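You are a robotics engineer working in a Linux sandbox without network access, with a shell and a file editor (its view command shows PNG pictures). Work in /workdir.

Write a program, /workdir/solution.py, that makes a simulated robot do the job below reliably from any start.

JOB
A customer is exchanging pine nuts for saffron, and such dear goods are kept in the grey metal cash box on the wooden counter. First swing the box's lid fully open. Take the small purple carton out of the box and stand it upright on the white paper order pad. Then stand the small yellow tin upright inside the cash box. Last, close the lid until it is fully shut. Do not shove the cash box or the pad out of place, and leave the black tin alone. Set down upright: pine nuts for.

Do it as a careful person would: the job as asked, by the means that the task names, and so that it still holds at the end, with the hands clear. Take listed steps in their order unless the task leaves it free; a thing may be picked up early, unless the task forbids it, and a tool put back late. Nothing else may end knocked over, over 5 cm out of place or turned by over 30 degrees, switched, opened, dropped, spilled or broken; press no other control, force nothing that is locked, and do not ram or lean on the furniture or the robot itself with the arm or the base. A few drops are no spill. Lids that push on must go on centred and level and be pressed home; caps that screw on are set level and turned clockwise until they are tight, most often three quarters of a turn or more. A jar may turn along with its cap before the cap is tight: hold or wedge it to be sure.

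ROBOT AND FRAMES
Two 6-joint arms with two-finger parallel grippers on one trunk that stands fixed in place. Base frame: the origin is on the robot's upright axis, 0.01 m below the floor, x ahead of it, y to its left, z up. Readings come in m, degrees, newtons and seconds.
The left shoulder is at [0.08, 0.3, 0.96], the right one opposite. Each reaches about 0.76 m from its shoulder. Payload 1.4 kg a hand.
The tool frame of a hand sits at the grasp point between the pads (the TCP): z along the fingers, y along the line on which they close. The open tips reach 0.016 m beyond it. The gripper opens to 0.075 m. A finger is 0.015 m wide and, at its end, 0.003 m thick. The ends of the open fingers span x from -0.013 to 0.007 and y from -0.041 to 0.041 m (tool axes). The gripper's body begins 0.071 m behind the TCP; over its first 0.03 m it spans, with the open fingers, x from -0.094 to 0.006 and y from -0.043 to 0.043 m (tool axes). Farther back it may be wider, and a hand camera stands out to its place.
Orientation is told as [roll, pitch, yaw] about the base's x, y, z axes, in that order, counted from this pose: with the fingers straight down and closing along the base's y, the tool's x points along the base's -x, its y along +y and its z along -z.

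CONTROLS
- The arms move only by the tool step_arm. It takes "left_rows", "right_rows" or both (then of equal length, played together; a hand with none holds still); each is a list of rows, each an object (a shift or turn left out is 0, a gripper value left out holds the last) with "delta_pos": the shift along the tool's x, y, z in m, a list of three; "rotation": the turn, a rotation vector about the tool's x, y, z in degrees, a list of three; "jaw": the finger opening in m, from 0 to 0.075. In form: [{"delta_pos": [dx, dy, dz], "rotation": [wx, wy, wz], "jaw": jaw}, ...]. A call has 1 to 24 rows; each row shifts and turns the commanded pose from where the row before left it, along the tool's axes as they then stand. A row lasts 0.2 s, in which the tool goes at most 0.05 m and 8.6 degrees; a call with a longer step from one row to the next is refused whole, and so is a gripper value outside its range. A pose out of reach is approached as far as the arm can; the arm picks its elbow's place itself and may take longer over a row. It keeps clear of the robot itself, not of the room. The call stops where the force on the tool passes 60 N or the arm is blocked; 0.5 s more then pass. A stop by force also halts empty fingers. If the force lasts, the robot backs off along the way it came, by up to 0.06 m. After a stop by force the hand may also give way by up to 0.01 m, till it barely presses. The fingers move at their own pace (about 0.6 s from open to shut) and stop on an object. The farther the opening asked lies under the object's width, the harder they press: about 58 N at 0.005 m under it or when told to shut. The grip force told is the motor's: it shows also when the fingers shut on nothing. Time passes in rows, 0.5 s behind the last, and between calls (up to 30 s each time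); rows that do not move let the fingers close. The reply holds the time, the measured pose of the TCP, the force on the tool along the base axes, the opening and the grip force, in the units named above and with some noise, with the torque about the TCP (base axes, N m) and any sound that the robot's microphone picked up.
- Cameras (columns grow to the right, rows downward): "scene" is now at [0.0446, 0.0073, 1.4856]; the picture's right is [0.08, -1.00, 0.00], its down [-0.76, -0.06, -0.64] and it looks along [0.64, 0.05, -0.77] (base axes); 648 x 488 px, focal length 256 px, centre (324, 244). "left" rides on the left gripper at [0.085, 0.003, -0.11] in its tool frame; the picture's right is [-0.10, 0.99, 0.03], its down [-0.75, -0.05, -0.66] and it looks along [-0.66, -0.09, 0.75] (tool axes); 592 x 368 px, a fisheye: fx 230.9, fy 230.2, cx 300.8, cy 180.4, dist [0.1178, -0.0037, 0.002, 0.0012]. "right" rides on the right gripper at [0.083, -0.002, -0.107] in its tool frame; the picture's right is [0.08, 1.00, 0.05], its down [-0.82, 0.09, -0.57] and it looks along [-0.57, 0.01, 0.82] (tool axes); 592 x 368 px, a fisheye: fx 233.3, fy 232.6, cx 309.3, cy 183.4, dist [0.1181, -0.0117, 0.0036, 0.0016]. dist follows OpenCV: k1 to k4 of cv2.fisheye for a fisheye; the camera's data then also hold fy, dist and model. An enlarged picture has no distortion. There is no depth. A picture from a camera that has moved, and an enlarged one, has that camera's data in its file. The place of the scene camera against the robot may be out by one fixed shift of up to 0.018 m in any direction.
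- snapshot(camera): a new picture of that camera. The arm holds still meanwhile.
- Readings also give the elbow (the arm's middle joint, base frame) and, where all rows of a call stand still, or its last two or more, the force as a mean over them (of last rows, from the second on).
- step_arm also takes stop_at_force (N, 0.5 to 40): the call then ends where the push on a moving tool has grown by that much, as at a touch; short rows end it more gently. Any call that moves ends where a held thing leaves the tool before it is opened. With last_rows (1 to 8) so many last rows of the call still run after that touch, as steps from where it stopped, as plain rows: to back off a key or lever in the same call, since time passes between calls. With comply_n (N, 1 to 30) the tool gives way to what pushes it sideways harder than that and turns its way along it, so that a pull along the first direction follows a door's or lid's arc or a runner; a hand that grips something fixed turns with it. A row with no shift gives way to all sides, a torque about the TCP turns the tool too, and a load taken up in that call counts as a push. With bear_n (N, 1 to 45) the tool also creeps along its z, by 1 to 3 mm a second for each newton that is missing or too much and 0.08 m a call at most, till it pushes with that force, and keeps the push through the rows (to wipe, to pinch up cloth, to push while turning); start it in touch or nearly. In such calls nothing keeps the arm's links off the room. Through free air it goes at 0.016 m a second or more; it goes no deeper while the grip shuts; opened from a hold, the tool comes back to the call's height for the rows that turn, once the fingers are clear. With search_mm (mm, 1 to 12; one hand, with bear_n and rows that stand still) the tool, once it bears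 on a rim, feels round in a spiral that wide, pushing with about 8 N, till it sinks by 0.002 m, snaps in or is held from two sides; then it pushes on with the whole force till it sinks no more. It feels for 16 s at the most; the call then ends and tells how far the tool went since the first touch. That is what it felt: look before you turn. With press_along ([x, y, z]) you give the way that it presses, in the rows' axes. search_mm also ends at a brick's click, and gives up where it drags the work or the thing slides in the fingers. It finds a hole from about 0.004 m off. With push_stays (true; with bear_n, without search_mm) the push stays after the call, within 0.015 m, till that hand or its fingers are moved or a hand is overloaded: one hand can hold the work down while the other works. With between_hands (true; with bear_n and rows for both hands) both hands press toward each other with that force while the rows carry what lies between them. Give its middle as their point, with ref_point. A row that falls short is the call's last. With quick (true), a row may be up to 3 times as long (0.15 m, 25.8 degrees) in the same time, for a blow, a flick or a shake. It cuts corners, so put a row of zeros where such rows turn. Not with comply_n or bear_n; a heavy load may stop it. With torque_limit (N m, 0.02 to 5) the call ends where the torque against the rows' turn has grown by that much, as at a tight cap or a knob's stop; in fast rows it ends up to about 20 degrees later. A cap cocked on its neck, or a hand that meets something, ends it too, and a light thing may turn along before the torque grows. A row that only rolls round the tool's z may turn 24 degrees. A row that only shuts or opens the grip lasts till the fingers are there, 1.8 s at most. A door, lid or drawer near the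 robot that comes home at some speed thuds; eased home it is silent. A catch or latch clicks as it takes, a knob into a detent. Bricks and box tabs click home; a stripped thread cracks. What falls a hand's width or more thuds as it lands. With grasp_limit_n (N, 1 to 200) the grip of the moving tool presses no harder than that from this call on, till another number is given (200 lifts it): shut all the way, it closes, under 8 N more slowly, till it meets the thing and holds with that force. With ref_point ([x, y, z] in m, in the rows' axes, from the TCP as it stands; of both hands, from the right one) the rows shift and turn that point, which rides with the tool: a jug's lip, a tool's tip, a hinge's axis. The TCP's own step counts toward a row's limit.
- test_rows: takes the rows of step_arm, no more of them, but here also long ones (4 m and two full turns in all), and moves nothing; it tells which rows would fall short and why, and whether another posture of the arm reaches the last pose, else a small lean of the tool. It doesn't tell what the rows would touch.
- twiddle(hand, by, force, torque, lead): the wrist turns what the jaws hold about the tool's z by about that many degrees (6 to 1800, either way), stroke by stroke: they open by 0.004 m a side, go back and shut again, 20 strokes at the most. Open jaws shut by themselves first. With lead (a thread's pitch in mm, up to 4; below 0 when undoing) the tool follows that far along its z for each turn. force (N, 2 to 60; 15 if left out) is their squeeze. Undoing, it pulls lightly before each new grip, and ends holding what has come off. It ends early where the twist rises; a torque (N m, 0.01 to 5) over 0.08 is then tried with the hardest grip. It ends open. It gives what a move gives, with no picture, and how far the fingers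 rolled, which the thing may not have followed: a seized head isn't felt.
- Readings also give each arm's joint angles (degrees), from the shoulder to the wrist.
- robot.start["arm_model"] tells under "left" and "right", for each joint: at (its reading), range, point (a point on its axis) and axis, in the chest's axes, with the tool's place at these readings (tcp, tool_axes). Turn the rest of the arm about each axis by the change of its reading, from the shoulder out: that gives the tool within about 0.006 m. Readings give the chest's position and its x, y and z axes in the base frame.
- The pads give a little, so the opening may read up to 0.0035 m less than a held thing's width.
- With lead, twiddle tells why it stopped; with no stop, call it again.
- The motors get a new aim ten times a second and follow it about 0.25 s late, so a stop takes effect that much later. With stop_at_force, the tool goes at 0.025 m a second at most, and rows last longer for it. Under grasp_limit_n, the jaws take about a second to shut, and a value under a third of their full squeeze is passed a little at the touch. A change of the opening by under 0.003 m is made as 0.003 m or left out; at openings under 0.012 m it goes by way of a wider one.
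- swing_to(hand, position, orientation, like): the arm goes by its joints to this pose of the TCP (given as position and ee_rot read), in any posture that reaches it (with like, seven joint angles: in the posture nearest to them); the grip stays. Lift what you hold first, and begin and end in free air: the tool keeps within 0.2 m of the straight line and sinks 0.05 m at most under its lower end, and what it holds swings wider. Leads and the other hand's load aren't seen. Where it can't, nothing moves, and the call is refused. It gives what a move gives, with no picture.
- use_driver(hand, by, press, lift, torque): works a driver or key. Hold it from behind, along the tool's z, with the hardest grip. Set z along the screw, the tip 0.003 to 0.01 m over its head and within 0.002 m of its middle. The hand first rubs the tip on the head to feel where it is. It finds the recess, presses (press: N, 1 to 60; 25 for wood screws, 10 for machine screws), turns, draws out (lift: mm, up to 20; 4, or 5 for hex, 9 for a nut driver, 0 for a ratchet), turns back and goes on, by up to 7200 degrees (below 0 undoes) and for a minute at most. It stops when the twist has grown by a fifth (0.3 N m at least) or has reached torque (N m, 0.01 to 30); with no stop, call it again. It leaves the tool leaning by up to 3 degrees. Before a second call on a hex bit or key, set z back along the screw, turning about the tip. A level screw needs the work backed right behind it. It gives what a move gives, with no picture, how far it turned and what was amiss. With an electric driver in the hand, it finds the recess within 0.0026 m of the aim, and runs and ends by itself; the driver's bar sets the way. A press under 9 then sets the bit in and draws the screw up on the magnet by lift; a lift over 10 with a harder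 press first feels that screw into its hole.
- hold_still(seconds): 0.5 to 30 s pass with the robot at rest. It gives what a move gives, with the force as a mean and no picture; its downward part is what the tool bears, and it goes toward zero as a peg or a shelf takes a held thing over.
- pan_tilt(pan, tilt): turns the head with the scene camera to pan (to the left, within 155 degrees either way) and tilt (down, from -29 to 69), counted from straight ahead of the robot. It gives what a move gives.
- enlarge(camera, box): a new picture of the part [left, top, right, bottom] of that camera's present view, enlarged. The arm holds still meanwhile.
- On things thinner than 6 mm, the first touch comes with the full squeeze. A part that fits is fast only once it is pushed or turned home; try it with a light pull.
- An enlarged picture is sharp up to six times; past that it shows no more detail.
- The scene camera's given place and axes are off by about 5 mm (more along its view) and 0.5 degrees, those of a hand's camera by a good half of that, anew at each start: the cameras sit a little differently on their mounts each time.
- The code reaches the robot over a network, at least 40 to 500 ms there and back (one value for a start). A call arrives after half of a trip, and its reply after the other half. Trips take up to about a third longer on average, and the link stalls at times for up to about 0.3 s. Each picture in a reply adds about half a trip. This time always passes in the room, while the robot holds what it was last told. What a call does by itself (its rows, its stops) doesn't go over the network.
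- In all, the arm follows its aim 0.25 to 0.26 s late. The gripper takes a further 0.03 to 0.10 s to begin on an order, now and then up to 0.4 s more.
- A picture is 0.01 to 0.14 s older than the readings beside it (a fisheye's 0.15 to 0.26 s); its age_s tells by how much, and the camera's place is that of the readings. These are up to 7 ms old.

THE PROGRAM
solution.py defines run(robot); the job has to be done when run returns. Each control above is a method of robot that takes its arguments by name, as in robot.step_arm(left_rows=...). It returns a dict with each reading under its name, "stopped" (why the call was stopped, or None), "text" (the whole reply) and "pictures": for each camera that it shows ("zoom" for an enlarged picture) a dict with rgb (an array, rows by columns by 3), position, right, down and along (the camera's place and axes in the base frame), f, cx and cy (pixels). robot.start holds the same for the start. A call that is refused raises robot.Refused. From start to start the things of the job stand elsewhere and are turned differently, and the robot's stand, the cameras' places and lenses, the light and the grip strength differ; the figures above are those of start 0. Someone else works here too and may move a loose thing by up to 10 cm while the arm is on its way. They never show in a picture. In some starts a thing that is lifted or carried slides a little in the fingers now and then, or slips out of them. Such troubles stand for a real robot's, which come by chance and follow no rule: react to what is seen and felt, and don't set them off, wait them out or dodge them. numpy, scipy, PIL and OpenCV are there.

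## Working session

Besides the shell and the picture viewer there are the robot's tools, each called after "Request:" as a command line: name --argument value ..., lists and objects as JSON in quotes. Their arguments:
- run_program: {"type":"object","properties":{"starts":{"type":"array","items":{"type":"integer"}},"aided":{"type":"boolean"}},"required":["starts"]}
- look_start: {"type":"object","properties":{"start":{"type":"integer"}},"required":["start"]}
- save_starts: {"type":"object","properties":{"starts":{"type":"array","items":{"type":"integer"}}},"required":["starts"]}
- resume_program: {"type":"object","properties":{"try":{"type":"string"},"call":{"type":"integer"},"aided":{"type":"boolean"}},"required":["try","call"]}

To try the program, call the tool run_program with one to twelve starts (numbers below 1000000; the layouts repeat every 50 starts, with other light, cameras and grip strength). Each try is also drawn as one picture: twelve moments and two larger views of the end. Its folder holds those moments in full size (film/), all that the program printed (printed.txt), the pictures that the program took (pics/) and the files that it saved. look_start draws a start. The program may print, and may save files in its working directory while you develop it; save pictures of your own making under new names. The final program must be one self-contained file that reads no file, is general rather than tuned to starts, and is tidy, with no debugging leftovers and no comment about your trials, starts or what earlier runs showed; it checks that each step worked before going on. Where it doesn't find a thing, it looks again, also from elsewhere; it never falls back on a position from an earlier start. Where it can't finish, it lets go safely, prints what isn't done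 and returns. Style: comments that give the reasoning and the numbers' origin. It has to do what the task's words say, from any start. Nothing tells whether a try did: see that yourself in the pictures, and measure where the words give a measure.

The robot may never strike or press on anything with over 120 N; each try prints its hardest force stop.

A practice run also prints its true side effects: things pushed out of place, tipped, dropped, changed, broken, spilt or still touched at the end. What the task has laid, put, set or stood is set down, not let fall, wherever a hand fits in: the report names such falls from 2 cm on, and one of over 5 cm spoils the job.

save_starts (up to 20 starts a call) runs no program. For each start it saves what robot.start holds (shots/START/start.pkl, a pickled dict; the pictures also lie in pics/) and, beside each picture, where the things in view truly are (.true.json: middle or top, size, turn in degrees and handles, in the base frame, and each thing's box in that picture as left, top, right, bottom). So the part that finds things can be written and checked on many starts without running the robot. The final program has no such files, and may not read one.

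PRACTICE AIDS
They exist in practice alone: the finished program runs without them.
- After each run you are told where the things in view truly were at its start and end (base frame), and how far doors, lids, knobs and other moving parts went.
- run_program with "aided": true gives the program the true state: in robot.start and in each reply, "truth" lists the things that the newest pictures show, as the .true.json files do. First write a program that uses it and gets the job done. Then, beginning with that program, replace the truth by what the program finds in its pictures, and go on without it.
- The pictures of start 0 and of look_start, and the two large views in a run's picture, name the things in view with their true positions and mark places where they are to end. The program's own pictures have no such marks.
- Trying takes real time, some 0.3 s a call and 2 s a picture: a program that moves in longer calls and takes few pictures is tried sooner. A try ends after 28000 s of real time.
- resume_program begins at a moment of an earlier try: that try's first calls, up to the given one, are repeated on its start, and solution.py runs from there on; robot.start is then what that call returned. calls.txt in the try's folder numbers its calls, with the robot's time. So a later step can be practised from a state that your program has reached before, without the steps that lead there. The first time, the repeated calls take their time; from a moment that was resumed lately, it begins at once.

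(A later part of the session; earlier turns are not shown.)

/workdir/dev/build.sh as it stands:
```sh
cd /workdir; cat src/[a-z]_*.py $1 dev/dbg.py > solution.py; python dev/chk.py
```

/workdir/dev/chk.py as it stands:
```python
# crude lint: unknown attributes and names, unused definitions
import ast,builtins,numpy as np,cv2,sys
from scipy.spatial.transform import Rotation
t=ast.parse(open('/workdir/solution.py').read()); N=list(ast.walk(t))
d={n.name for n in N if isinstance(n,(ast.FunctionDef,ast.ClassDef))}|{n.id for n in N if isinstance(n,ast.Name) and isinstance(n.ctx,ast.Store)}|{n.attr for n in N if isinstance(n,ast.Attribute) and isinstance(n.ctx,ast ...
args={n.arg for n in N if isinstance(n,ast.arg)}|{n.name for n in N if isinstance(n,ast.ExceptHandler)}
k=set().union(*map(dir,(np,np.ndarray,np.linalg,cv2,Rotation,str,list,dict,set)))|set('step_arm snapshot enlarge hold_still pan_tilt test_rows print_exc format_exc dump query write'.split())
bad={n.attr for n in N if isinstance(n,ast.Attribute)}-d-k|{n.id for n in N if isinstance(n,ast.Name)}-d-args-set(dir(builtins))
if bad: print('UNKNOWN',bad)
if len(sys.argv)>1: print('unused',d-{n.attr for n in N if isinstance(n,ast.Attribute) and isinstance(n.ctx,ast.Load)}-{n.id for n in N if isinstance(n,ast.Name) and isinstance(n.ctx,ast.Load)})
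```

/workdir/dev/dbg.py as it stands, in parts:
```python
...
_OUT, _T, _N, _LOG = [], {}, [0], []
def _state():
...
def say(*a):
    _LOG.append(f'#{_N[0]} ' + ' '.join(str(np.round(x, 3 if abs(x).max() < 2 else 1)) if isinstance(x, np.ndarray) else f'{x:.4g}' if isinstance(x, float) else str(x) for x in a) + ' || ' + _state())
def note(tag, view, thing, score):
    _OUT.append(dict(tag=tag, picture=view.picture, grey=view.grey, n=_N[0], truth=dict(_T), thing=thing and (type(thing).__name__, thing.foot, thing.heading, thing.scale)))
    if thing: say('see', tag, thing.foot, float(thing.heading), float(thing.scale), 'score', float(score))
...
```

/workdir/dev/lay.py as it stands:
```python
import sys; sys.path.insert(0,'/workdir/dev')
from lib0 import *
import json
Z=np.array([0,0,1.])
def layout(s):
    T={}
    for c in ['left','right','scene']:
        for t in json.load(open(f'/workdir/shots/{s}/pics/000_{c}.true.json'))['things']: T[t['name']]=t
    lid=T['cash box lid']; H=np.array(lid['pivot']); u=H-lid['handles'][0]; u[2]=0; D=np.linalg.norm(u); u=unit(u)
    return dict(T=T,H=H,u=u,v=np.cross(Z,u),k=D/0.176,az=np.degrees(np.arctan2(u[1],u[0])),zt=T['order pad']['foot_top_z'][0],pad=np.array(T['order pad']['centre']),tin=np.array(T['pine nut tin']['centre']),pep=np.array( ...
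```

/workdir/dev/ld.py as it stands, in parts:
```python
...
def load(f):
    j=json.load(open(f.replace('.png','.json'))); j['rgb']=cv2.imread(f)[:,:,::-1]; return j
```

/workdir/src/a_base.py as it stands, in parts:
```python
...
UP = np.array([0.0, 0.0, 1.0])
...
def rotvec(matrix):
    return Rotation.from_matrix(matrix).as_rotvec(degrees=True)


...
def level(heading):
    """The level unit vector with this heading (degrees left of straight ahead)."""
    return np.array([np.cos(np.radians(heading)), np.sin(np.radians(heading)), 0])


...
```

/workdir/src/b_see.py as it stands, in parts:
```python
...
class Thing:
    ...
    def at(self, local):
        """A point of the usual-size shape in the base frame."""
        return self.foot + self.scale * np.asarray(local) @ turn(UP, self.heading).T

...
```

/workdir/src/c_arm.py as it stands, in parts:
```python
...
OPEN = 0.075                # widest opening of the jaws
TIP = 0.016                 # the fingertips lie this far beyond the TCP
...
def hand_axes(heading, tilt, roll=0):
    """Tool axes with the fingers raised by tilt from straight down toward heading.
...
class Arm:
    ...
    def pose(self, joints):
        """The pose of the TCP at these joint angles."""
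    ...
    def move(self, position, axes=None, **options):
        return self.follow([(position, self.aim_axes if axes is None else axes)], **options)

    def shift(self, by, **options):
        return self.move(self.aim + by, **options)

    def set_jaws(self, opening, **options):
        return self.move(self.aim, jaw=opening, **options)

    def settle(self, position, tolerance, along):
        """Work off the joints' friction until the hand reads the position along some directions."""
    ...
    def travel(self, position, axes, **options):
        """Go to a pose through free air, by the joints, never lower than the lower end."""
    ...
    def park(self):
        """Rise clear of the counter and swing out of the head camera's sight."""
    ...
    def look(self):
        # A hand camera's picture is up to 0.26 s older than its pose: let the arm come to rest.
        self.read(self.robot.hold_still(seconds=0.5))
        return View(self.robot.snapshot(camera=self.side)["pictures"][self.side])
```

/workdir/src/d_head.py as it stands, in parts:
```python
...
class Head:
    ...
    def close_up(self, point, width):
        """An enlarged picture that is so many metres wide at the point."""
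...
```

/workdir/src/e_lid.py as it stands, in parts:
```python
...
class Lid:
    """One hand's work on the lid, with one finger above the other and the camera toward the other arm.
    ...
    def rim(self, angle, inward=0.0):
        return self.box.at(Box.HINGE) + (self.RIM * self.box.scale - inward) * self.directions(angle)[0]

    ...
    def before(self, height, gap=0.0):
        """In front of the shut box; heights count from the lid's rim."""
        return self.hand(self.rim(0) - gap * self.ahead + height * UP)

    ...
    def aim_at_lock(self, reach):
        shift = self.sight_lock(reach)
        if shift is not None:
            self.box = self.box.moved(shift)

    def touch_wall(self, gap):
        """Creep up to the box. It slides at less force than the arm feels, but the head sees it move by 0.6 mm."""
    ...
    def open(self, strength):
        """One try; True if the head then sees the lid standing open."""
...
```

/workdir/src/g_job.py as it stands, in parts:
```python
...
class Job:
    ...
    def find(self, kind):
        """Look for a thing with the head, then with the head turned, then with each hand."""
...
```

```bash
cd /workdir && wc -c dev/p[1-9].py dev/e1.py dev/x_*.py; for f in dev/p[3-9].py; do echo "== $f"; grep -vE '^\s*(print|say|log)' $f | cut -c1-170 | head -22; done
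```

```text
 1469 dev/p1.py
 1424 dev/p2.py
  634 dev/p3.py
  958 dev/p4.py
  738 dev/p5.py
  739 dev/p6.py
 1135 dev/p7.py
 1938 dev/p8.py
 1437 dev/p9.py
 1825 dev/e1.py
  981 dev/x_arc.py
 2280 dev/x_flick.py
 1307 dev/x_lock.py
  570 dev/x_look.py
17435 total
== dev/p3.py
def run(robot):
    L=Arm(robot,'left'); out=[]; Z=np.array([0,0,1.])
    c=snap(robot,'scene')
    def st():
        t=truth(L.last); print('   lid',t.get('cash box lid',{}).get('now'),t.get('cash box lid',{}).get('pivot'),t.get('cash box',{}).get('tilt'),t.get('cash box',{}).ge
    L.go(jaw=0.03); L.go(L.pc-0.008*Z,step=0.003); L.go(jaw=0,grasp_limit_n=200); L.go(jaw=0)
    for i in range(9):
        L.path([(L.pc+0.01*Z,L.Rc)]*4,step=0.004); st()
        if L.last['stopped']: break
    out.append(('hand',L.last,zoom(robot,'scene',c,L.p,3.2)))
    pickle.dump(out,open('out.pkl','wb'))
== dev/p4.py
def main(robot,L,R,out):
    T=truth(robot.start); H,u,v,k,az=boxframe(T)
    R.go(R.pc+[-0.02,0,0.2],ori(0,20))
    L.go([0.38,0.3,1.1],ori(0,30))
    robot.pan_tilt(pan=5,tilt=50); c=snap(robot,'scene')
    gap=H-0.167*k*u-0.004*Z
    def pic():
        out.append(('hand',L.last,zoom(robot,'scene',c,gap,6)))
        h=snap(robot,'left'); out.append(('own',L.last,h)); out.append(('ownz',L.last,zoom(robot,'left',h,gap,4)))
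    def at(P,Q): return P-0.016*Q[:,2]
    Q=ori(az-80,45); p=gap+0.1*v-0.025*u+0.06*Z; print(ik('left',p,Q)); L.go(p,Q); pic()
    Q=ori(az-15,72,90); p=at(gap-0.05*u+0.06*Z+0.05*v,Q); print(ik('left',p,Q)); L.go(p,Q,jaw=0)
    L.go(at(gap-0.025*u+0.05*v,Q)); pic()
    L.go(at(gap-0.025*u,Q)); pic(); print(robot.n)
    L.go(p)
    Q=ori(az-22,72,0); L.go(p,Q)
    Q=ori(az-22,75,-90); p=at(gap-0.05*u+0.06*Z,Q); print(ik('left',p,Q)); L.go(p,Q)
    L.go(at(gap-0.025*u+0.03*v,Q)); pic()
    L.go(at(gap-0.02*u,Q)); pic(); st(L)
== dev/p5.py
def main(robot,L,R,out):
    T=truth(robot.start); H,u,v,k,az=boxframe(T)
    c=snap(robot,'scene'); cor=H-0.168*k*u+0.127*k*v-0.028*Z
    def pic():
        out.append(('hand',L.last,zoom(robot,'scene',c,cor,6)))
        h=snap(robot,'left'); out.append(('ownz',L.last,zoom(robot,'left',h,L.p,2.2)))
    L.go(L.pc-0.03*u+0.08*Z)
    Q=ori(az-45,62); b=unit(u-v)
    L.go(cor-0.05*b+0.1*Z,Q,jaw=0.075)
    L.go(cor-0.02*b+0.008*Z)
    L.go(cor+0.012*b+0.008*Z,step=0.01); pic(); st(L)
    for f in (5,12,25,60):
        L.go(jaw=0,grasp_limit_n=f); L.read(robot.hold_still(seconds=1)); L.show(); st(L)
        if f in (5,25): pic()
        if L.w<0.01: return
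    for i in range(4):
        L.go(L.pc+0.015*Z,step=0.005); st(L)
    pic()
== dev/p6.py
def main(robot,L,R,out):
    T=truth(robot.start); H,u,v,k,az=boxframe(T)
    c=snap(robot,'scene'); lip=H-0.1715*k*u+0.006*Z
    def pic():
        out.append(('hand',L.last,zoom(robot,'scene',c,lip,5)))
        h=snap(robot,'left'); out.append(('ownz',L.last,zoom(robot,'left',h,L.p+0.016*L.R[:,2],5)))
    Q=ori(az-3,85,-90); p=lip-0.016*Q[:,2]; print(ik('left',p,Q))
    L.go(p-0.02*u+0.002*Z,Q,jaw=0.022)
    L.go(p+0.002*Z,step=0.004); pic(); st(L)
    L.go(L.pc+np.clip(p-L.p,-0.004,0.004),step=0.002); st(L)
    L.go(jaw=0); L.go(jaw=0); pic(); st(L)
    p,Q=L.p.copy(),L.R.copy()
    for f in (1.5,2.5,3.5,4,4.5,5,5.5,6,7):
        L.go(*lead('left',p,Q,f*Z-0.3*u),step=0.005); st(L)
        if L.last['stopped']: break
    pic()
== dev/p7.py
def main(robot,L,R,out):
    L.read(robot.hold_still(seconds=0.5)); T=truth(L.last); H=np.array(T['cash box lid']['pivot']); v=unit(T['cash box lid']['axis']); u=np.cross(v,Z); az=np.degrees(np.a
    c=snap(robot,'scene'); lip=H-0.1715*u+0.006*Z
    def pic():
        out.append(('hand',L.last,zoom(robot,'scene',c,H-0.07*u+0.05*Z,3)))
        h=snap(robot,'left'); out.append(('own',L.last,h))
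    pic(); Q=L.Rc.copy()
    L.go(L.pc+0.025*u,step=0.005); st(L)
    for i in range(3):
        L.go(L.pc-0.015*Z,step=0.005); st(L)
    L.read(robot.hold_still(seconds=2)); st(L); pic()
    def tcp(a,r,Q,w): return H+rot(v,a)@(-r*u-0.003*Z)-0.016*Q[:,2]+w/2*Q[:,1]*np.sign(Q[2,1])
    L.go(tcp(22,0.15,Q,0.05),jaw=0.05); L.go(tcp(24,0.15,Q,0.025),jaw=0.025); L.go(tcp(26,0.15,Q,0),jaw=0); st(L)
    for a in (35,45,55,65,75,85,92,98,104,108):
        Q=ori(az-8,min(85+(a-25)*0.6,100),-90); p=tcp(a,0.145,Q,0)
        if margin('left',p,Q)<0: print('margin',a,ik('left',p,Q))
        L.go(p,Q,step=0.01); st(L)
        if a in (55,85,108): pic()
    L.go(L.pc-0.08*u); L.read(robot.hold_still(seconds=2)); st(L); pic()
== dev/p8.py
def frame(A):
    T=truth(A.last); lid=T['cash box lid']; H=np.array(lid['pivot']); c=np.array(T['cash box']['centre']); u=H-c; u[2]=0; u=unit(u)
    return H,u,np.cross(Z,u),np.degrees(np.arctan2(u[1],u[0]))
def main(robot,L,R,out):
    H0,u0,v0,k,az=boxframe(truth(robot.start))
    R.go(R.pc+[-0.02,0,0.2],ori(0,20))
    L.go([0.38,0.3,1.1],ori(0,30),jaw=0.075)
    robot.pan_tilt(pan=5,tilt=50); snap(robot,'scene')
    Q=ori(az-5,80,-90); up=Q[:,1]*np.sign(Q[2,1])
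    def tcp(P,Q): return P-0.016*Q[:,2]+0.0375*Q[:,1]*np.sign(Q[2,1])
    L.go(tcp(H0-0.21*k*u0+0.06*Z,Q),Q)
    for pitch,ds in ((0,(0.07,0.09,0.11,0.13,0.149)),(20,(0.03,0.05,0.07,0.09,0.11,0.13,0.149))):
      for d in ds:
        H,u,v,az=frame(L); Q=ori(az-5,80,-90)
        w=H-0.168*k*u-0.035*Z
        L.go(tcp(w-0.03*u,Q),Q); L.go(tcp(w-0.008*u,Q),step=0.005); lag=(L.pc-L.p)@u
        for i in range(10):
            L.go(L.pc+0.002*u)
            if (L.pc-L.p)@u-lag>0.002: break
        tip=L.p+0.016*L.R[:,2]-0.0375*up; p=L.pc.copy(); H1=frame(L)[0]
        hold=H+rot(v,15)@(((tip-H)@u+0.003)*u)
        ph,Qh=lead('left',tcp(hold,Q),Q,2.2*Z)
== dev/p9.py
def main(robot,L,R,out):
    T=truth(robot.start); H,u,v,k,az=boxframe(T); pad=np.array(T['order pad']['centre'])
    R.go(R.pc+[-0.02,0,0.2],ori(0,20))
    L.go([0.38,0.3,1.1],ori(0,30),jaw=0.075)
    robot.pan_tilt(pan=-5,tilt=50); c=snap(robot,'scene'); out.append(('scene',None,c))
    def shot(A):
        r=robot.snapshot(camera=A.side); out.append(('own'+A.side,dict(A.last,truth=r['truth'],pc=A.pc,Rc=A.Rc),r['pictures'][A.side]))
    for A,s in((L,1),(R,-1)):
        home=(A.pc,A.Rc)
        for p,Q in (([0.40,0.10*s,1.08],ori(-25*s,10)),([0.48,0.05*s,1.06],ori(-30*s,35)),([0.45,0.05*s,1.06],ori(0,35)),([0.42,0.10*s,1.06],ori(-80*s,35)),([0.55,0.0,1.0
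            if margin(A.side,p,Q)<1: print('skip',p); continue
            A.go(p,Q); shot(A)
        if A is L:
            p=np.array([0.45,0.02,1.13]); y=unit(p-[0.05,-0.03,0]-c['position']); z=unit(np.cross(y,Z)); z=rot(y,-40)@z; z=z if z[0]>0 else rot(y,80)@z
            Q=np.c_[np.cross(y,z),y,z]; print(ik('left',p,Q))
            if margin('left',p,Q)<0: Q=np.c_[-Q[:,0],-y,z]; print(ik('left',p,Q))
            if margin('left',p,Q)>0:
                A.go(p,ori(-15,60)); A.go(p,Q,jaw=0); out.append(('side',L.last,zoom(robot,'scene',c,p-0.05*z-0.02*Q[:,0],4)))
                A.go(p,ori(-15,60),jaw=0.075)
        A.go(*home)
```

```bash
cd /workdir && cat dev/w.py; for r in runs/00[1-9]*; do echo "== $r"; done; cat runs/00[5-7]*/printed.txt | cut -c1-150 | head -70
```

```text
from see import *
import see
o=pickle.load(open(f'runs/{sys.argv[1]}/out.pkl','rb')); cols=int(sys.argv[2]); I=[int(a) for a in sys.argv[3:]] or range(len(o)); ims=[]
for i in I:
    e=o[i]; v=View(e['picture']); t=e['thing'] and getattr(see,e['thing'][0])(*e['thing'][1:])
    im=draw(v,[t]); ims.append(im[::-1,::-1].copy() if v.eye[2]<1.4 else im)
w=min(592,1700//cols); mont(ims,'pics/m.png',cols,(w,int(w*0.68)),[f"{i} {o[i]['tag']}" for i in I])
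== runs/002_start1
== runs/005_start0
== runs/005_start47
== runs/006_start0
== runs/007_start0
== runs/008_start0
== runs/008_start3
== runs/009_start5
== runs/009_start6
['Refused', 'start']
<class 'list'> [{'name': 'cash box lid', 'centre': [0.509, 0.063, 0.988], 'handles': [[0.423, 0.075, 0.971]], 'moves': 'turns', 'axis': [0.15, 0.99, 0
dict_keys(['stopped', 'text', 't', 'left_position', 'left_ee_rot', 'left_ft_force', 'left_wrist_torque', 'left_width', 'left_finger_force', 'left_join
left_position: [0.3971, 0.3028, 0.8862]
left_ee_rot: [0.3, -0.2, 0.1]
left_ft_force: [-0.2, 0.3, -0.1]
left_wrist_torque: [-0.03, -0.01, 0.01]
left_width: 0.075
left_finger_force: 0.0
left_joint angles: [-0.3, 26.5, 0.0, 93.2, 60.1, 90.3, -0.2]
left_elbow: [0.198, 0.3009, 1.196]
right_position: [0.307, -0.3029, 0.8843]
right_ee_rot: [-0.5, -0.4, -0.1]
right_ft_force: [-0.1, -0.1, 0.1]
right_wrist_torque: [-0.03, 0.02, -0.01]
right_width: 0.075
right_finger_force: 0.1
right_joint angles: [-0.3, 7.9, 0.0, 118.3, 53.4, 90.5, -0.3]
right_elbow: [0.1161, -0.3001, 1.2212]
chest position: [0.0001, 0.0, 0.9599]
chest axes: [[1.0, 0.0, 0.0], [0.0, 1.0, 0.0], [0.0, 0.0, 1.0]]
head pan, tilt: [0.0, 48.0]
Traceback (most recent call last):
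  File "solution.py", line 9, in run
    p=r['pictures']['scene']
      ~~~~~~~~~~~~~^^^^^^^^^
KeyError: 'scene'
['Refused', 'start']
<class 'list'> [{'name': 'cash box lid', 'centre': [0.588, 0.12, 0.962], 'handles': [[0.516, 0.151, 0.947]], 'moves': 'turns', 'axis': [0.39, 0.92, 0.
dict_keys(['stopped', 'text', 't', 'left_position', 'left_ee_rot', 'left_ft_force', 'left_wrist_torque', 'left_width', 'left_finger_force', 'left_join
left_position: [0.3054, 0.3017, 1.0314]
left_ee_rot: [0.4, 0.0, -0.1]
left_ft_force: [-0.8, -0.7, -0.2]
left_wrist_torque: [0.01, 0.04, 0.02]
left_width: 0.075
left_finger_force: 0.1
left_joint angles: [-0.1, 4.8, 0.0, 87.8, 87.4, 90.4, -0.2]
left_elbow: [0.102, 0.2998, 1.223]
right_position: [0.2365, -0.4629, 1.0345]
right_ee_rot: [-0.5, 0.1, -0.2]
right_ft_force: [-0.4, 0.3, -0.3]
right_wrist_torque: [0.01, -0.01, -0.03]
right_width: 0.075
right_finger_force: 0.0
right_joint angles: [-36.2, 1.3, 0.0, 90.8, 87.6, 90.5, -36.0]
right_elbow: [0.0811, -0.3149, 1.2239]
chest position: [-0.0001, -0.0, 0.9601]
chest axes: [[1.0, 0.0, 0.0], [0.0, 1.0, 0.0], [0.0, 0.0, 1.0]]
head pan, tilt: [0.0, 47.9]
Traceback (most recent call last):
  File "solution.py", line 9, in run
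    p=r['pictures']['scene']
      ~~~~~~~~~~~~~^^^^^^^^^
KeyError: 'scene'
{'position': array([ 0.0472, -0.    ,  1.4888]), 'right': array([-3.e-04, -1.e+00,  0.e+00]), 'down': array([-7.436e-01,  2.000e-04, -6.686e-01]), 'al
{'position': array([ 0.0472, -0.    ,  1.4888]), 'right': array([-3.e-04, -1.e+00,  0.e+00]), 'down': array([-7.436e-01,  2.000e-04, -6.686e-01]), 'al
{'position': array([ 0.0472, -0.    ,  1.4888]), 'right': array([-3.e-04, -1.e+00,  0.e+00]), 'down': array([-7.436e-01,  2.000e-04, -6.686e-01]), 'al
8.10 times; it has an f, cx and cy of its own
zero l t 0.8 p [0.3971 0.3028 0.8862] err [0.  0.2 0. ] [-0.   0.   0.1] F [-0.2  0.3 -0.1] w 0.075 0.0 q [-0.3, 26.5, 0.0, 93.2, 60.1, 90.3, -0.2] No
zero l t 1.5 p [0.3971 0.3028 0.8862] err [0.  0.2 0. ] [-0.   0.   0.1] F [-0.2  0.4  0. ] w 0.075 0.1 q [-0.3, 26.5, 0.0, 93.2, 60.1, 90.3, -0.2] No
zero l t 2.3 p [0.3971 0.3028 0.8862] err [0.  0.2 0. ] [-0.   0.   0.1] F [-0.1  0.3  0.2] w 0.075 0.0 q [-0.3, 26.5, 0.0, 93.2, 60.1, 90.3, -0.2] No
dict_keys([])
```

```bash
cd /workdir && python -c "
import pickle
o=pickle.load(open('runs/052_start59/out.pkl','rb')); print([(i,e['tag']) for i,e in enumerate(o)][:10])"; python dev/w.py 052_start59 2 1 4 5 9
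```

```text
[(0, 'order pad'), (1, 'cash box'), (2, 'cash box'), (3, 'yellow tin'), (4, 'lock'), (5, 'lock'), (6, 'lock'), (7, 'cash box'), (8, 'yellow tin'), (9, 'lock')]
```

View /workdir/pics/m.png

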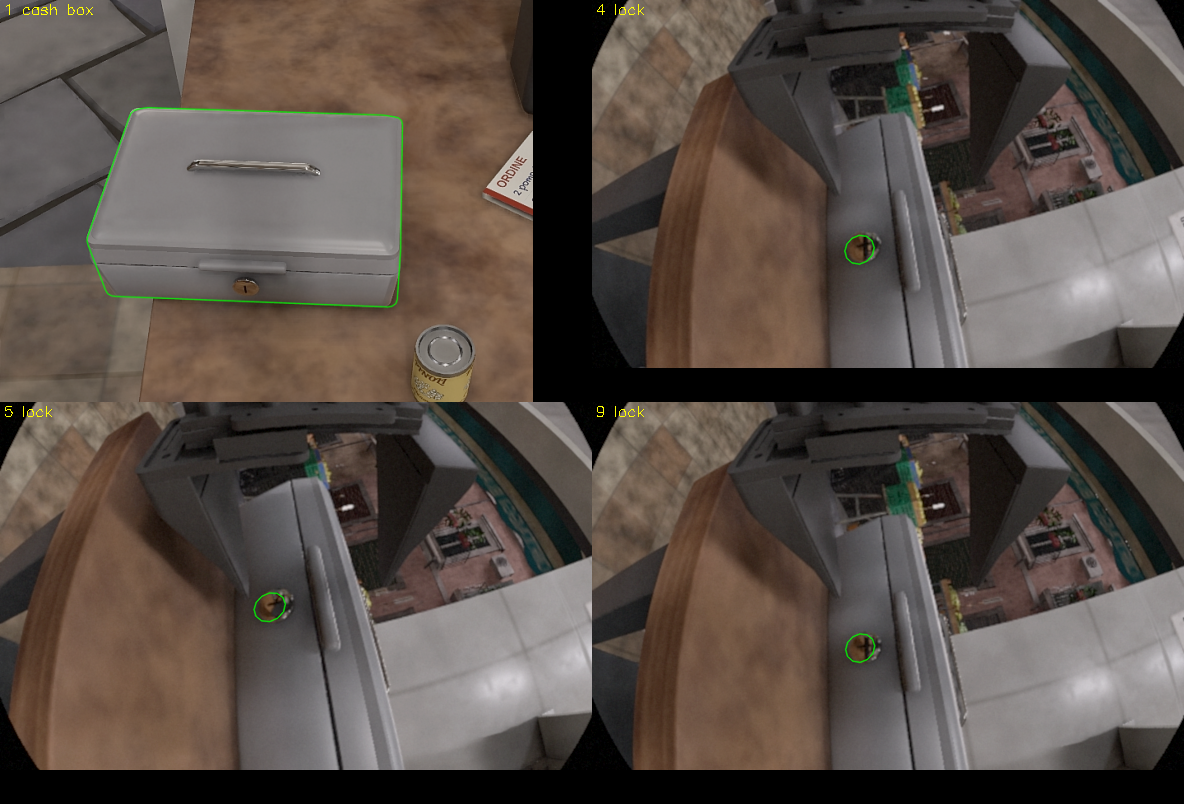

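```bash
cd /workdir && ls runs | head -40 | tr '\n' ' '; for r in runs/009_start5 runs/01[0-4]*; do echo "== $r"; ls $r | tr '\n' ' '; echo; cut -c1-130 $r/printed.txt | tail -8; done 2>&1 | head -90
```

```text
002_start1 005_start0 005_start47 006_start0 007_start0 008_start0 008_start3 009_start5 009_start6 010_start6 011_start0 012_start0 013_start0 014_start0 015_start0 016_start0 017_start0 018_start0 019_start0 020_start0 021_start0 021_start2 021_start3 021_start5 022_start14 022_start3 023_start0 023_start3 024_start0 024_start3 025_start0 025_start2 025_start3 025_start5 025_start7 025_start8 026_start2 026_start5 027_start2 027_start5 == runs/009_start5
calls.txt film film.png out.pkl pics printed.txt solution.py 
   lid -0.0 [0.56, 0.116, 0.946]
 l t 21.3 p [0.4919 0.1123 1.0337] err [-2.  -0.6 -2.1] [ 1.3 -0.2  0.1] F [-8.1 -0.2 -3.6] w 0.0 40.0 q [15.0, 42.4, 0.0, 36.6, 8
   lid -0.0 [0.56, 0.116, 0.946]
 l t 23.9 p [0.4914 0.1111 1.034 ] err [-2.5 -1.8 -1.8] [ 1.3 -0.2 -0.1] F [-0.5  0.7  0.2] w 0.03 0.0 q [15.1, 42.3, 0.0, 36.5, 8
   lid -0.0 [0.56, 0.116, 0.946]
 l t 24.9 p [0.4884 0.1276 1.0373] err [  6.3 -33.9 -28.5] [1.2 0.7 0.1] F [ 0.8 -0.9 -0.7] w 0.03 0.0 q [13.1, 42.3, 0.0, 35.7, 8
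   lid -0.0 [0.56, 0.116, 0.946]
   lid -0.0 [0.56, 0.116, 0.946]
== runs/010_start6
calls.txt film film.png out.pkl pics printed.txt solution.py 
 l t 26.6 p [0.4904 0.0728 1.0186] err [ -9.7   9.9 -42.4] [5.2 6.4 1.1] F [ -7.2   1.2 -12.1] w 0.0073 59.5 q [19.6, 30.2, 0.0, 6
   lid 0.1 [0.572, 0.092, 0.967] 3 [0.492, 0.064, 0.941] [-0.08, -0.07, -0.03]
 l t 28.5 p [0.4895 0.0744 1.0276] err [-10.6  11.5 -43.4] [5.8 6.7 1.3] F [ -7.1   1.4 -11.7] w 0.0073 58.7 q [19.6, 30.8, 0.0, 5
   lid 0.1 [0.571, 0.095, 0.976] 4 [0.491, 0.066, 0.95] [-0.02, -0.07, -0.1]
 l t 30.3 p [0.4912 0.0741 1.0375] err [ -8.9  11.2 -43.5] [5.8 6.6 1.3] F [ -7.    2.  -11.6] w 0.0073 59.1 q [19.6, 32.0, 0.0, 5
   lid 0.1 [0.573, 0.094, 0.986] 4 [0.493, 0.066, 0.96] [0.02, -0.05, -0.07]
 l t 32.1 p [0.4924 0.074  1.0469] err [ -7.7  11.1 -44.1] [5.9 6.7 1.3] F [ -6.6   2.  -13.4] w 0.0073 59.2 q [19.6, 33.5, 0.0, 5
   lid 0.1 [0.574, 0.094, 0.995] 4 [0.494, 0.066, 0.97] [-0.03, -0.08, -0.06]
== runs/011_start0
calls.txt film film.png out.pkl pics printed.txt solution.py states.pkl 
 l t 18.6 p [0.3763 0.1371 1.0227] err [ 0.8  0.8 -3.2] [ 0.8  0.4 -0. ] F [ 0.  -1.2 -0.3] w 0.0 44.3 []
[-25.71716827 -22.70045829 153.87535877 -26.13142175  -4.3067992
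 -88.84373978]
 l t 21.8 p [0.3716 0.0892 1.0294] err [2.6 0.6 4.3] [ 0.2 -0.1 -0. ] F [0.3 2.2 1.6] w 0.0 45.0 []
 l t 23.0 p [0.3981 0.1142 0.9704] err [ 0.  -0.5  5.3] [-0.   0.   0.3] F [-2.  -1.3  3.6] w 0.0 44.1 []
 l t 24.2 p [0.3964 0.0865 0.9633] err [-2.3  2.2 -1.8] [0.5 0.7 0.1] F [-2.9  2.4  2.1] w 0.0 44.6 []
   # 28 lid -0.0 box tilt 0 [0.511, 0.063, 0.937] -98.0
calls 28
== runs/012_start0
calls.txt film film.png out.pkl pics printed.txt solution.py states.pkl 
 l t 33.8 p [0.4152 0.0779 0.9493] err [-11.3  -2.5 -20.6] [ 1.2  3.7 -1.8] F [-2.9 -0.7 -3.5] w 0.0295 0.0 []
   # 46 lid -0.0 box tilt 0 [0.519, 0.058, 0.937] -96.0
 l t 34.9 p [0.4135 0.0786 0.9451] err [-13.   -1.8 -26.3] [ 1.8  4.7 -1.7] F [-2.  -0.6 -3.9] w 0.0395 0.0 []
   # 47 lid -0.0 box tilt 0 [0.52, 0.058, 0.937] -96.0
 l t 36.1 p [0.398  0.0855 0.9696] err [ 1.2  0.9 -1.8] [0.5 0.6 0.2] F [ 6.3 -0.5 -2. ] w 0.0395 0.1 []
   # 51 lid -0.0 box tilt 0 [0.52, 0.058, 0.937] -96.0
   # 52 lid -0.0 box tilt 0 [0.52, 0.058, 0.937] -96.0
calls 55
== runs/013_start0
calls.txt film film.png out.pkl pics printed.txt solution.py states.pkl 
 l t 40.0 p [0.4215 0.1008 1.0243] err [-2.3 -1.5 -8. ] [ 0.5  0.5 -0.5] F [-0.2 -1.1 -2.7] w 0.0 44.4 []
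   # 51 lid -0.0 box tilt 0 [0.511, 0.062, 0.937] -98.0
 l t 41.1 p [0.4213 0.1007 1.0321] err [-3.1 -1.6 -8.2] [ 0.5  0.5 -0.5] F [ 1.  -0.6 -3.1] w 0.0 44.4 []
   # 52 lid -0.0 box tilt 0 [0.511, 0.062, 0.937] -98.0
 l t 42.3 p [0.3957 0.1044 1.0428] err [ 1.  -2.1  2.5] [-0.1 -0.5 -0.2] F [ 3.  -0.8  0.3] w 0.0 44.8 []
   # 56 lid -0.0 box tilt 0 [0.511, 0.062, 0.937] -98.0
   # 57 lid -0.0 box tilt 0 [0.511, 0.062, 0.937] -98.0
calls 57
== runs/014_start0
calls.txt film film.png out.pkl pics printed.txt solution.py states.pkl 
 l t 58.5 p [0.414  0.138  0.9802] err [ 5.9 -1.9  1.3] [-0.2 -0.3  0.3] F [ 4.  -2.3 -0.3] w 0.0 44.5 []
 l t 60.2 p [0.4231 0.1377 0.9763] err [-0.8  0.1 -2.6] [0.  0.5 0.2] F [-3.9 -0.1  0.2] w 0.0 45.0 []
 l t 61.2 p [0.428  0.136  0.9772] err [-0.9 -0.9 -1.7] [0.1 0.6 0.2] F [-3.9  0.   0.4] w 0.0 44.5 []
 l t 62.1 p [0.4277 0.1307 0.975 ] err [-6.1 -5.5 -3.9] [-0.2  1.1 -1.5] F [-7.2  1.4  1.6] w 0.0 44.4 []
 l t 63.1 p [0.4292 0.1277 0.9723] err [-9.6 -7.8 -6.6] [-0.3  1.5 -2.3] F [-10.3   0.9   0.8] w 0.0 44.7 []
>>> lidwall [-0.1715  0.051   0.002 ] 0.0021
 l t 64.3 p [0.414  0.1386 0.9806] err [ 4.9 -1.2  1.7] [-0.1 -0.2 -0.2] F [ 4.1 -0.6 -0.2] w 0.0 44.3 []
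calls 80
```

```bash
cd /workdir && grep -h '>>>' runs/01[2-9]*/printed.txt | cut -c1-120; for r in runs/01[5-8]*; do echo "== $r"; grep -v '^ l t' $r/printed.txt | cut -c1-100 | tail -12;  grep '^ l t' $r/printed.txt | cut -c1-125 | tail -7; done
```

```text
>>> lock [-0.1681 -0.0059 -0.0394] 0.0
>>> beside [-0.168   0.0186 -0.04  ] 0.0
>>> gap [-0.1712 -0.0118 -0.0134] 0.0041
>>> lip [-0.169  -0.0174  0.0096] 0.003
>>> lidwall [-0.1715  0.051   0.002 ] 0.0021
== runs/015_start0
   # 36 lid -0.0 box tilt 0 [0.511, 0.063, 0.937] -98.0
   # 38 lid -0.0 box tilt 0 [0.512, 0.062, 0.937] -99.0
   # 43 lid -0.0 box tilt 0 [0.516, 0.057, 0.937] -100.0
   # 45 lid -0.0 box tilt 0 [0.517, 0.057, 0.937] -100.0
calls 48
 l t 31.9 p [0.453  0.1908 0.9452] err [-3.1  1.   0.2] [ 0.1  0.5 -0.2] F [-4.7  1.2 -0.6] dq,push [-0.2  0.4  0.1 -1.3  0.3
 l t 34.8 p [0.4513 0.1909 0.9433] err [-4.8  1.1 -1.7] [ 0.   1.3 -0.1] F [-4.1  1.9  0.7] dq,push [-0.2  0.3 -0.  -1.8  0.2
 l t 36.3 p [0.4499 0.1925 0.9416] err [-6.2  2.7 -3.4] [-0.   1.9  0.3] F [-4.1  3.1  0.5] dq,push [-0.4  0.3 -0.1 -2.2  0.1
 l t 37.7 p [0.4495 0.1952 0.9389] err [-6.6  5.4 -6.1] [0.6 2.6 1. ] F [-1.9  2.7  1.8] dq,push [-0.5  0.3 -0.1 -2.9 -0.8 -0
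 l t 39.3 p [0.4488 0.1986 0.9365] err [-7.3  8.8 -8.5] [1.1 3.1 1.8] F [-2.1  5.   0. ] dq,push [-0.7  0.3 -0.3 -3.2 -1.5 -0
 l t 40.3 p [0.4452 0.1987 0.9322] err [0. 0. 0.] [0. 0. 0.] F [-0.2  0.4  0.6] dq,push [0. 0. 0. 0. 0. 0.] [0. 0. 0.] w 0.0 
 l t 41.9 p [0.4454 0.1987 0.9322] err [0.2 0.  0. ] [0. 0. 0.] F [-0.3  0.2  0.1] dq,push [-0. -0.  0. -0.  0. -0.] [-0.  0.
== runs/016_start0
   # 35 lid -0.0 box tilt 0 [0.511, 0.063, 0.937] -98.0
   # 40 lid -0.0 box tilt 0 [0.511, 0.063, 0.937] -98.0
   # 41 lid 0.0 box tilt 0 [0.511, 0.063, 0.937] -98.0
   # 42 lid 0.0 box tilt 0 [0.511, 0.063, 0.937] -98.0
   # 43 lid 0.1 box tilt 0 [0.511, 0.063, 0.937] -98.0
   # 44 lid 0.1 box tilt 0 [0.511, 0.063, 0.937] -98.0
   # 45 lid 0.1 box tilt 0 [0.511, 0.063, 0.937] -98.0
   # 46 lid 0.1 box tilt 0 [0.511, 0.063, 0.937] -98.0
   # 47 lid 0.1 box tilt 0 [0.511, 0.063, 0.937] -98.0
   # 48 lid 0.1 box tilt 0 [0.511, 0.063, 0.937] -98.0
   # 49 lid 0.1 box tilt 0 [0.511, 0.063, 0.937] -98.0
calls 52
 l t 34.1 p [0.4133 0.0786 0.9711] err [ -2.9   3.  -33.1] [4.9 4.8 0. ] F [-3.1  0.   0.3] dq,push [-0.1 -1.4 -1.  -3.8  0. 
 l t 35.0 p [0.4131 0.0784 0.9716] err [ -3.3   2.9 -37.6] [ 5.5  5.6 -0.1] F [-0.1 -1.  -4.5] dq,push [-0.1 -1.4 -1.2 -4.7  
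 l t 36.0 p [0.4132 0.0783 0.9723] err [ -3.4   2.9 -42. ] [ 6.2  6.5 -0.1] F [ 1.9 -1.  -9.1] dq,push [-0.1 -1.2 -1.2 -6.   
 l t 36.9 p [0.4135 0.0785 0.9725] err [ -3.2   3.1 -46.8] [6.9 7.2 0. ] F [-0.6 -0.5 -6.7] dq,push [-0.1 -1.3 -1.3 -6.8  0.1
 l t 37.9 p [0.4135 0.0782 0.9728] err [ -3.3   2.8 -51.5] [7.6 7.9 0. ] F [-4.5  2.6 -0.1] dq,push [-0.1 -1.5 -1.4 -7.4  0.1
 l t 38.7 p [0.4137 0.0786 0.9731] err [ -3.    3.1 -56.2] [8.2 8.6 0. ] F [-0.1  0.3 -7.4] dq,push [-0.2 -1.7 -1.5 -7.9  0.2
 l t 39.6 p [0.4133 0.0775 0.9738] err [ -3.2   1.7 -65.4] [ 9.7 10.1 -0.1] F [-0.4  1.4 -8.7] dq,push [ 0.  -1.9 -1.7 -9.4  
== runs/017_start0
   # 52 lid 0.1 box tilt 1 [0.511, 0.062, 0.939] -98.0
   # 53 lid 0.1 box tilt 2 [0.511, 0.062, 0.939] -98.0
   # 54 lid 0.1 box tilt 2 [0.511, 0.062, 0.94] -98.0
   # 55 lid 0.1 box tilt 2 [0.511, 0.062, 0.94] -98.0
   # 56 lid 0.1 box tilt 2 [0.511, 0.062, 0.94] -98.0
   # 57 lid 0.1 box tilt 3 [0.511, 0.062, 0.941] -98.0
   # 58 lid 0.1 box tilt 3 [0.511, 0.062, 0.941] -98.0
   # 59 lid 0.1 box tilt 4 [0.511, 0.062, 0.942] -98.0
calls 62
 l t 42.5 p [0.4138 0.077  0.9782] err [ -0.1   2.1 -73.5] [11.2 11.2  0.4] F [ 1.5 -1.5 -9.8] dq,push [ -0.2  -2.3  -1.7 -10
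 l t 43.2 p [0.4136 0.0767 0.979 ] err [  0.1   1.5 -77.7] [11.8 11.9  0.4] F [ 1.9 -0.2 -6.7] dq,push [ -0.1  -2.3  -1.8 -11
 l t 44.0 p [0.4142 0.0771 0.9799] err [  1.1   1.5 -81.7] [12.5 12.4  0.6] F [  4.6  -3.7 -10.6] dq,push [ -0.2  -2.6  -1.9 
 l t 44.8 p [0.4144 0.0773 0.9801] err [  1.8   1.3 -86.4] [13.2 13.2  0.6] F [  2.3  -1.  -10. ] dq,push [ -0.3  -2.7  -2.1 
 l t 45.5 p [0.4141 0.0769 0.9817] err [  2.1   0.4 -89.8] [13.8 13.8  0.6] F [  2.5  -1.2 -11.3] dq,push [ -0.1  -2.6  -2.2 
 l t 46.5 p [0.4142 0.0767 0.9826] err [  3.5  -0.8 -98.6] [15.  15.1  0.7] F [-2.5  1.7 -2.8] dq,push [ -0.1  -3.1  -2.4 -14
 l t 47.6 p [0.4148 0.0767 0.9847] err [   5.7   -2.1 -106.2] [16.5 16.8  0.8] F [-0.8  0.1 -3.4] dq,push [ -0.2  -2.6  -2.4 
== runs/018_start0
   # 43 lid -0.0 box tilt 0 [0.51, 0.063, 0.937] -99.0
   # 45 lid -0.0 box tilt 0 [0.518, 0.06, 0.937] -97.0
   # 47 lid -0.0 box tilt 0 [0.526, 0.057, 0.937] -96.0
   # 49 lid -0.0 box tilt 0 [0.528, 0.056, 0.937] -95.0
calls 52
 l t 33.1 p [0.411  0.0792 1.0079] err [ -3.2   2.4 -24.4] [2.3 3.  0.1] F [-0.6  0.6 -4.3] dq,push [ 0.1 -1.5 -1.4 -0.9 -0.2
 l t 35.0 p [0.4129 0.0773 1.0023] err [-0.3  0.5 35. ] [-4.6 -5.6  0.5] F [-7.   4.4  7.4] dq,push [ 0.3  1.8 -0.   5.3 -0.7
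 l t 36.0 p [0.4126 0.0773 1.033 ] err [-0.6  0.5 -9.3] [0.1 0.6 0.4] F [ 0.9  0.1 -4.6] dq,push [ 0.2 -1.3 -0.9  1.5 -0.6  0
 l t 38.1 p [0.4204 0.0724 1.0063] err [-1.8 -2.4 39. ] [-4.9 -6.1  0.1] F [-8.5  3.5  7. ] dq,push [ 0.7  2.2  0.1  5.3 -0.8
 l t 39.1 p [0.4199 0.0757 1.0552] err [-2.3  0.9  2.9] [-0.4 -0.   0.3] F [-3.3  0.8 -1.6] dq,push [ 0.3  1.  -0.2 -0.7 -0.6
 l t 41.5 p [0.4304 0.0732 1.0131] err [ 0.2 -1.6 45.8] [-5.7 -7.4  0.1] F [-10.    2.7   8.2] dq,push [ 0.3  1.9  0.5  6.8 -
 l t 42.4 p [0.4351 0.0759 1.068 ] err [ 4.9  1.1 -4.3] [-0.2  0.2  0.4] F [ 0.  -1.4 -2.3] dq,push [-0.6 -1.4  0.2  1.   0.2
```

```bash
cd /workdir && grep -o ' w 0[0-9.]* [0-9.]*' runs/016_start0/printed.txt | tail -12 | tr '\n' ' '; echo; grep -o ' w 0[0-9.]* [0-9.]*' runs/017_start0/printed.txt | tail -4 | tr '\n' ' '; echo; python - <<'E'
import pickle,glob,numpy as np
np.set_printoptions(precision=0,suppress=True)
E=[]
for f in sorted(glob.glob('runs/04[3-6]*/out.pkl')+glob.glob('runs/052*/out.pkl')):
    for e in pickle.load(open(f,'rb')):
        if e['tag']=='down':
            t=e['truth'].get('saffron carton' if e['thing'][0]=='Carton' else 'pine nut tin')
            d=(e['thing'][1]-[*t['centre'][:2],t['foot_top_z'][0]])*1000; E.append(d)
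E=np.array(E); print(len(E),E.mean(0),E.std(0),E.min(0),E.max(0))
E
cat dev/t22.py; cat dev/see.py | head -30
```

```text
 w 0.022 0.0  w 0.008 58.0  w 0.008 57.3  w 0.008 58.0  w 0.008 58.5  w 0.008 57.7  w 0.008 58.4  w 0.008 58.0  w 0.008 57.8  w 0.008 58.1  w 0.008 58.2  w 0.008 57.8 
 w 0.0077 57.7  w 0.0077 58.6  w 0.0077 57.9  w 0.0077 58.4 
33 [-2. -4.  3.] [10.  9. 10.] [-44. -36. -19.] [14. 14. 23.]
from dyn import *
import dyn
dyn.say=lambda *a:None
A=[Arm(R0,'left'),Arm(R0,'right')]; o=[]
for s in range(50):
    L=layout(s); T=true_things(L['T']); box=true_box(L); lid=Lid(A,None,box); r=lid.has_room(T[Tin]); a=lid.arm
    sl=[a.slack([p]) for p in (lid.before(0.07,0.05),lid.lifting(66),lid.hooking(62,.03,3),lid.hooking(3,.017),lid.hooking(3,-.04),lid.hooking(105,.034,5),lid.hooking(104,.03,2.5),lid.hooking(103,.03,0,0.025),lid.hooking(85,.03,3))]
    o.append(f"{s}:{a.side[0]}{lid.skew}q{a.joints(*lid.before(0))[4]:.0f}{'' if r else '*'}t{90+np.degrees(np.arcsin(lid.hooking(105,.02)[1][2,2])):.0f}"+(f"{np.round(sl)}" if min(sl)<2 else ''))
print(*o)
import sys,pickle,json; sys.path.insert(0,'/workdir/dev')
from lay import layout
from mont import mont
exec(open('/workdir/src/a_base.py').read()+open('/workdir/src/b_see.py').read())
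np.set_printoptions(precision=2,suppress=True,linewidth=220)
def true_things(T):
    o={}
    for n,K,d in(('cash box',Box,90),('order pad',Pad,90),('pine nut tin',Tin,0),('saffron carton',Carton,90)):
        if n in T:
            t=T[n]; o[K]=K([*t['centre'][:2],t['foot_top_z'][0]],wrap(t['yaw']+d,180),sum(t['size'])/sum(K.size) if K is not Box else t['size'][0]/0.254)
    return o
def draw(view,things,im=None,col=(0,255,0),k=1,pts=None):
    if im is None: im=cv2.resize((255*(view.picture['rgb'][:,:,::-1]/255.)**0.75).astype(np.uint8),None,fx=k,fy=k,interpolation=cv2.INTER_CUBIC)
    for t in things:
        if t is None: continue
        s=Screen(view.eye,t.middle); P=s.solid(along_outline(t.outline(s),200)[0]); uv=(np.array(view.pixels(P)).T+0.5)*k-0.5
        cv2.polylines(im,[np.int32(np.clip(uv,-9999,9999)*16)],True,col,1,cv2.LINE_AA,4)
    if pts is not None:
        for p in (np.array(view.pixels(pts)).T+0.5)*k-0.5: cv2.circle(im,tuple(np.int32(p*16)),16,(0,0,255),-1,cv2.LINE_AA,4)
    return im
def true_box(L): return Box([*(L['H']-0.0855*L['k']*L['u'])[:2],L['zt']],L['az'],L['k'])
```

```bash
cd /workdir && cat > dev/x_hold.py <<'E'
PUSH,DOWN,YB=9,0.6,0.018
def wrench(arm, position, axes, force, torque=np.zeros(3)):
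    joints = arm.joints(position, axes); p0, R0 = arm.pose(joints); tau = []; torque=torque+np.cross(0.014*axes[:,2],force)
    for step in 0.01*np.eye(6):
        p, R = arm.pose(joints+step); tau.append(((p-p0)@force + np.radians(rotvec(R@R0.T))@torque)/np.radians(0.01))
    return arm.pose(joints+np.degrees(np.array(tau)/arm.STIFFNESS))
def locate(lid):
    arm=lid.arm; arm.travel(*lid.before(0.07, 0.05), jaw=OPEN); arm.move(*lid.before(-0.005, 0.05)); lid.aim_at_lock(0.05)
    lid.touch_wall(0.04); arm.move(*lid.before(-0.03, 0.025), step=0.01); lid.aim_at_lock(0.024)
def pic(job,box,tag):
    v=job.head.close_up(box.at((-0.07,0.06,0.05)),0.45); note(tag,v,None,0)
def run(robot):
    job=Job(robot); job.right.park(); job.left.park(); box=job.find(Box); A,B=job.left,job.right
    la,lb=Lid(job.arms,job.head,box),Lid(job.arms,job.head,box); la.arm,la.skew,lb.arm,lb.skew=A,-10,B,5
    u,v=level(box.heading),level(box.heading+90)
    locate(la); A.move(*la.before(0.07,0.05))
    ax=hand_axes(box.heading-65,70,-70); tip=la.box.at((-0.060,0.127,0.036)); pa=tip-TIP*ax[:,2]
    say('A joints',A.joints(pa,ax)); A.travel(pa+0.05*v+0.09*UP,ax,jaw=0); A.move(pa+0.02*v+0.0*UP,ax); A.settle(pa,0.002,np.array([u,UP]))
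    locate(lb)
    bx=hand_axes(box.heading+lb.skew,87,90); pb=lb.rim(0)+0.006*UP+YB*v-TIP*bx[:,2]
    B.move(pb-0.02*u,bx,jaw=0.03,step=0.01); B.settle(pb,0.0015,UP[None]); B.shift(((pb-B.aim)@u+0.003)*u,step=0.005); say('at lip',(B.position-pb)*1000)
    B.set_jaws(0,grasp_limit_n=200); say('lip',B.width,(B.position-pb)*1000); note('lip',B.look(),None,0); pb=B.position; bx=B.axes
    A.shift(0.022*v,step=0.005); say('A at',(A.position-pa)*1000); pic(job,box,'A')
    for P in np.linspace(0,PUSH,5)[1:]:
        A.move(*wrench(A,pa,ax,-P*v-0.1*P*u-DOWN*max(P-2,0)*UP),step=0.008); B.move(*wrench(B,pb,bx,P*v+0.1*P*u),step=0.008)
        say('P',P,(A.position-pa)*1000,(B.position-pb)*1000,B.width)
    pic(job,box,'P'); note('A',A.look(),None,0); B.heard=''; res=None
    for L in (3,5,6,7,8,9,10,11,12,13,14,15,16):
        B.move(*wrench(B,pb,bx,P*v+0.1*P*u+L*UP),step=0.008)
        say('L',L,(A.position-pa)*1000,(B.position-pb)*1000,B.width)
        if _T['cash box lid']['now']>4 or _T['cash box']['tilt']>4 or B.width<0.003: break
    pic(job,box,'L'); print('RES L',L,_state()[:50],B.width)
E
sh dev/build.sh dev/x_hold.py
```

```text
(no output)
```

Request:
run_program --starts '[64,57]' --aided true

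```text
start 64: the program ran to its end; ended at 97 s after 110 calls; force stops 0; side effects: cash box lid is still touched; cash box is still touched; picture: runs/053_start64/film.png
truly, at the start (base frame, m): cash box lid middle [0.555, -0.036, 0.979], turned to -0.0 degrees (shut 0.0, open 105.0); saffron carton middle [0.536, -0.038, 0.931], turned 95.0 degrees; order pad middle [0.632, -0.275, 0.902], turned 98.0 degrees; pine nut tin middle [0.487, -0.267, 0.928], turned -156.0 degrees; pepper tin middle [0.393, -0.384, 0.928], turned 119.0 degrees; cash box middle [0.558, -0.036, 0.926], turned -85.0 degrees; cash register void key middle [0.616, -0.449, 1.066], slid to -0.0 (shut 0.0, open 0.004); cash register drawer release key middle [0.613, -0.501, 1.066], slid to -0.0 (shut 0.0, open 0.004)
truly, at the end (base frame, m): cash box lid middle [0.565, -0.034, 0.98], turned to 0.1 degrees (shut 0.0, open 105.0); saffron carton middle [0.546, -0.036, 0.932], turned 94.0 degrees; order pad middle [0.632, -0.275, 0.902], turned 98.0 degrees; pine nut tin middle [0.487, -0.267, 0.928], turned -156.0 degrees; cash box middle [0.567, -0.034, 0.927], turned -86.0 degrees; pepper tin middle [0.393, -0.384, 0.928], turned 119.0 degrees
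truly, parts that move: cash box lid turns from 0 (shut) to 105 (open) degrees: -0 at the start, -0 to 0.1 on the way, 0.1 at the end; cash register void key slides from 0 (shut) to 4 (open) mm: -0 at the start, -0 to -0 on the way, -0 at the end; cash register drawer release key slides from 0 (shut) to 4 (open) mm: -0 at the start, -0 to -0 on the way, -0 at the end; cash register bag key slides from 0 (shut) to 4 (open) mm: -0 at the start, -0 to -0 on the way, -0 at the end; cash register total key slides from 0 (shut) to 4 (open) mm: -0 at the start, -0 to -0 on the way, -0 at the end; cash register juice key slides from 0 (shut) to 4 (open) mm: -0 at the start, -0 to -0 on the way, -0 at the end; cash register chestnuts key slides from 0 (shut) to 4 (open) mm: -0 at the start, -0 to -0 on the way, -0 at the end; cash register drawer slides from 0 (shut) to 240 (open) mm: 0 at the start, 0 to 0 on the way, 0 at the end
Failure('the right arm cannot reach that far')

start 57: the program ran to its end; ended at 115 s after 136 calls; force stops 0; side effects: cash box lid is still touched; cash box is still touched; picture: runs/053_start57/film.png
truly, at the start (base frame, m): cash box lid middle [0.581, 0.03, 0.965], turned to -0.0 degrees (shut 0.0, open 105.0); saffron carton middle [0.565, 0.028, 0.926], turned 95.0 degrees; order pad middle [0.631, -0.208, 0.896], turned 97.0 degrees; pine nut tin middle [0.529, -0.283, 0.921], turned -80.0 degrees; pepper tin middle [0.439, -0.346, 0.921], turned 68.0 degrees; cash box middle [0.584, 0.03, 0.917], turned -85.0 degrees; cash register void key middle [0.671, -0.401, 1.061], slid to -0.0 (shut 0.0, open 0.004); cash register drawer release key middle [0.672, -0.453, 1.061], slid to -0.0 (shut 0.0, open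 0.004)
truly, at the end (base frame, m): cash box lid middle [0.593, 0.038, 0.973], turned to 0.1 degrees (shut 0.0, open 105.0); saffron carton middle [0.572, 0.038, 0.935], turned 92.0 degrees; order pad middle [0.631, -0.208, 0.896], turned 97.0 degrees; pine nut tin middle [0.529, -0.283, 0.921], turned -80.0 degrees; cash box middle [0.59, 0.038, 0.926], turned -88.0 degrees; pepper tin middle [0.439, -0.346, 0.921], turned 68.0 degrees
truly, parts that move: cash box lid turns from 0 (shut) to 105 (open) degrees: -0 at the start, -0 to 0.1 on the way, 0.1 at the end; cash register void key slides from 0 (shut) to 4 (open) mm: -0 at the start, -0 to -0 on the way, -0 at the end; cash register drawer release key slides from 0 (shut) to 4 (open) mm: -0 at the start, -0 to -0 on the way, -0 at the end; cash register bag key slides from 0 (shut) to 4 (open) mm: -0 at the start, -0 to -0 on the way, -0 at the end; cash register total key slides from 0 (shut) to 4 (open) mm: -0 at the start, -0 to -0 on the way, -0 at the end; cash register juice key slides from 0 (shut) to 4 (open) mm: -0 at the start, -0 to -0 on the way, -0 at the end; cash register granita key slides from 0 (shut) to 4 (open) mm: -0 at the start, -0 to -0 on the way, -0 at the end; cash register wine key slides from 0 (shut) to 4 (open) mm: -0 at the start, -0 to -0 on the way, -0 at the end
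RES L 14 lid 0.1 box 6,8 y-3 t5 0.0072
```

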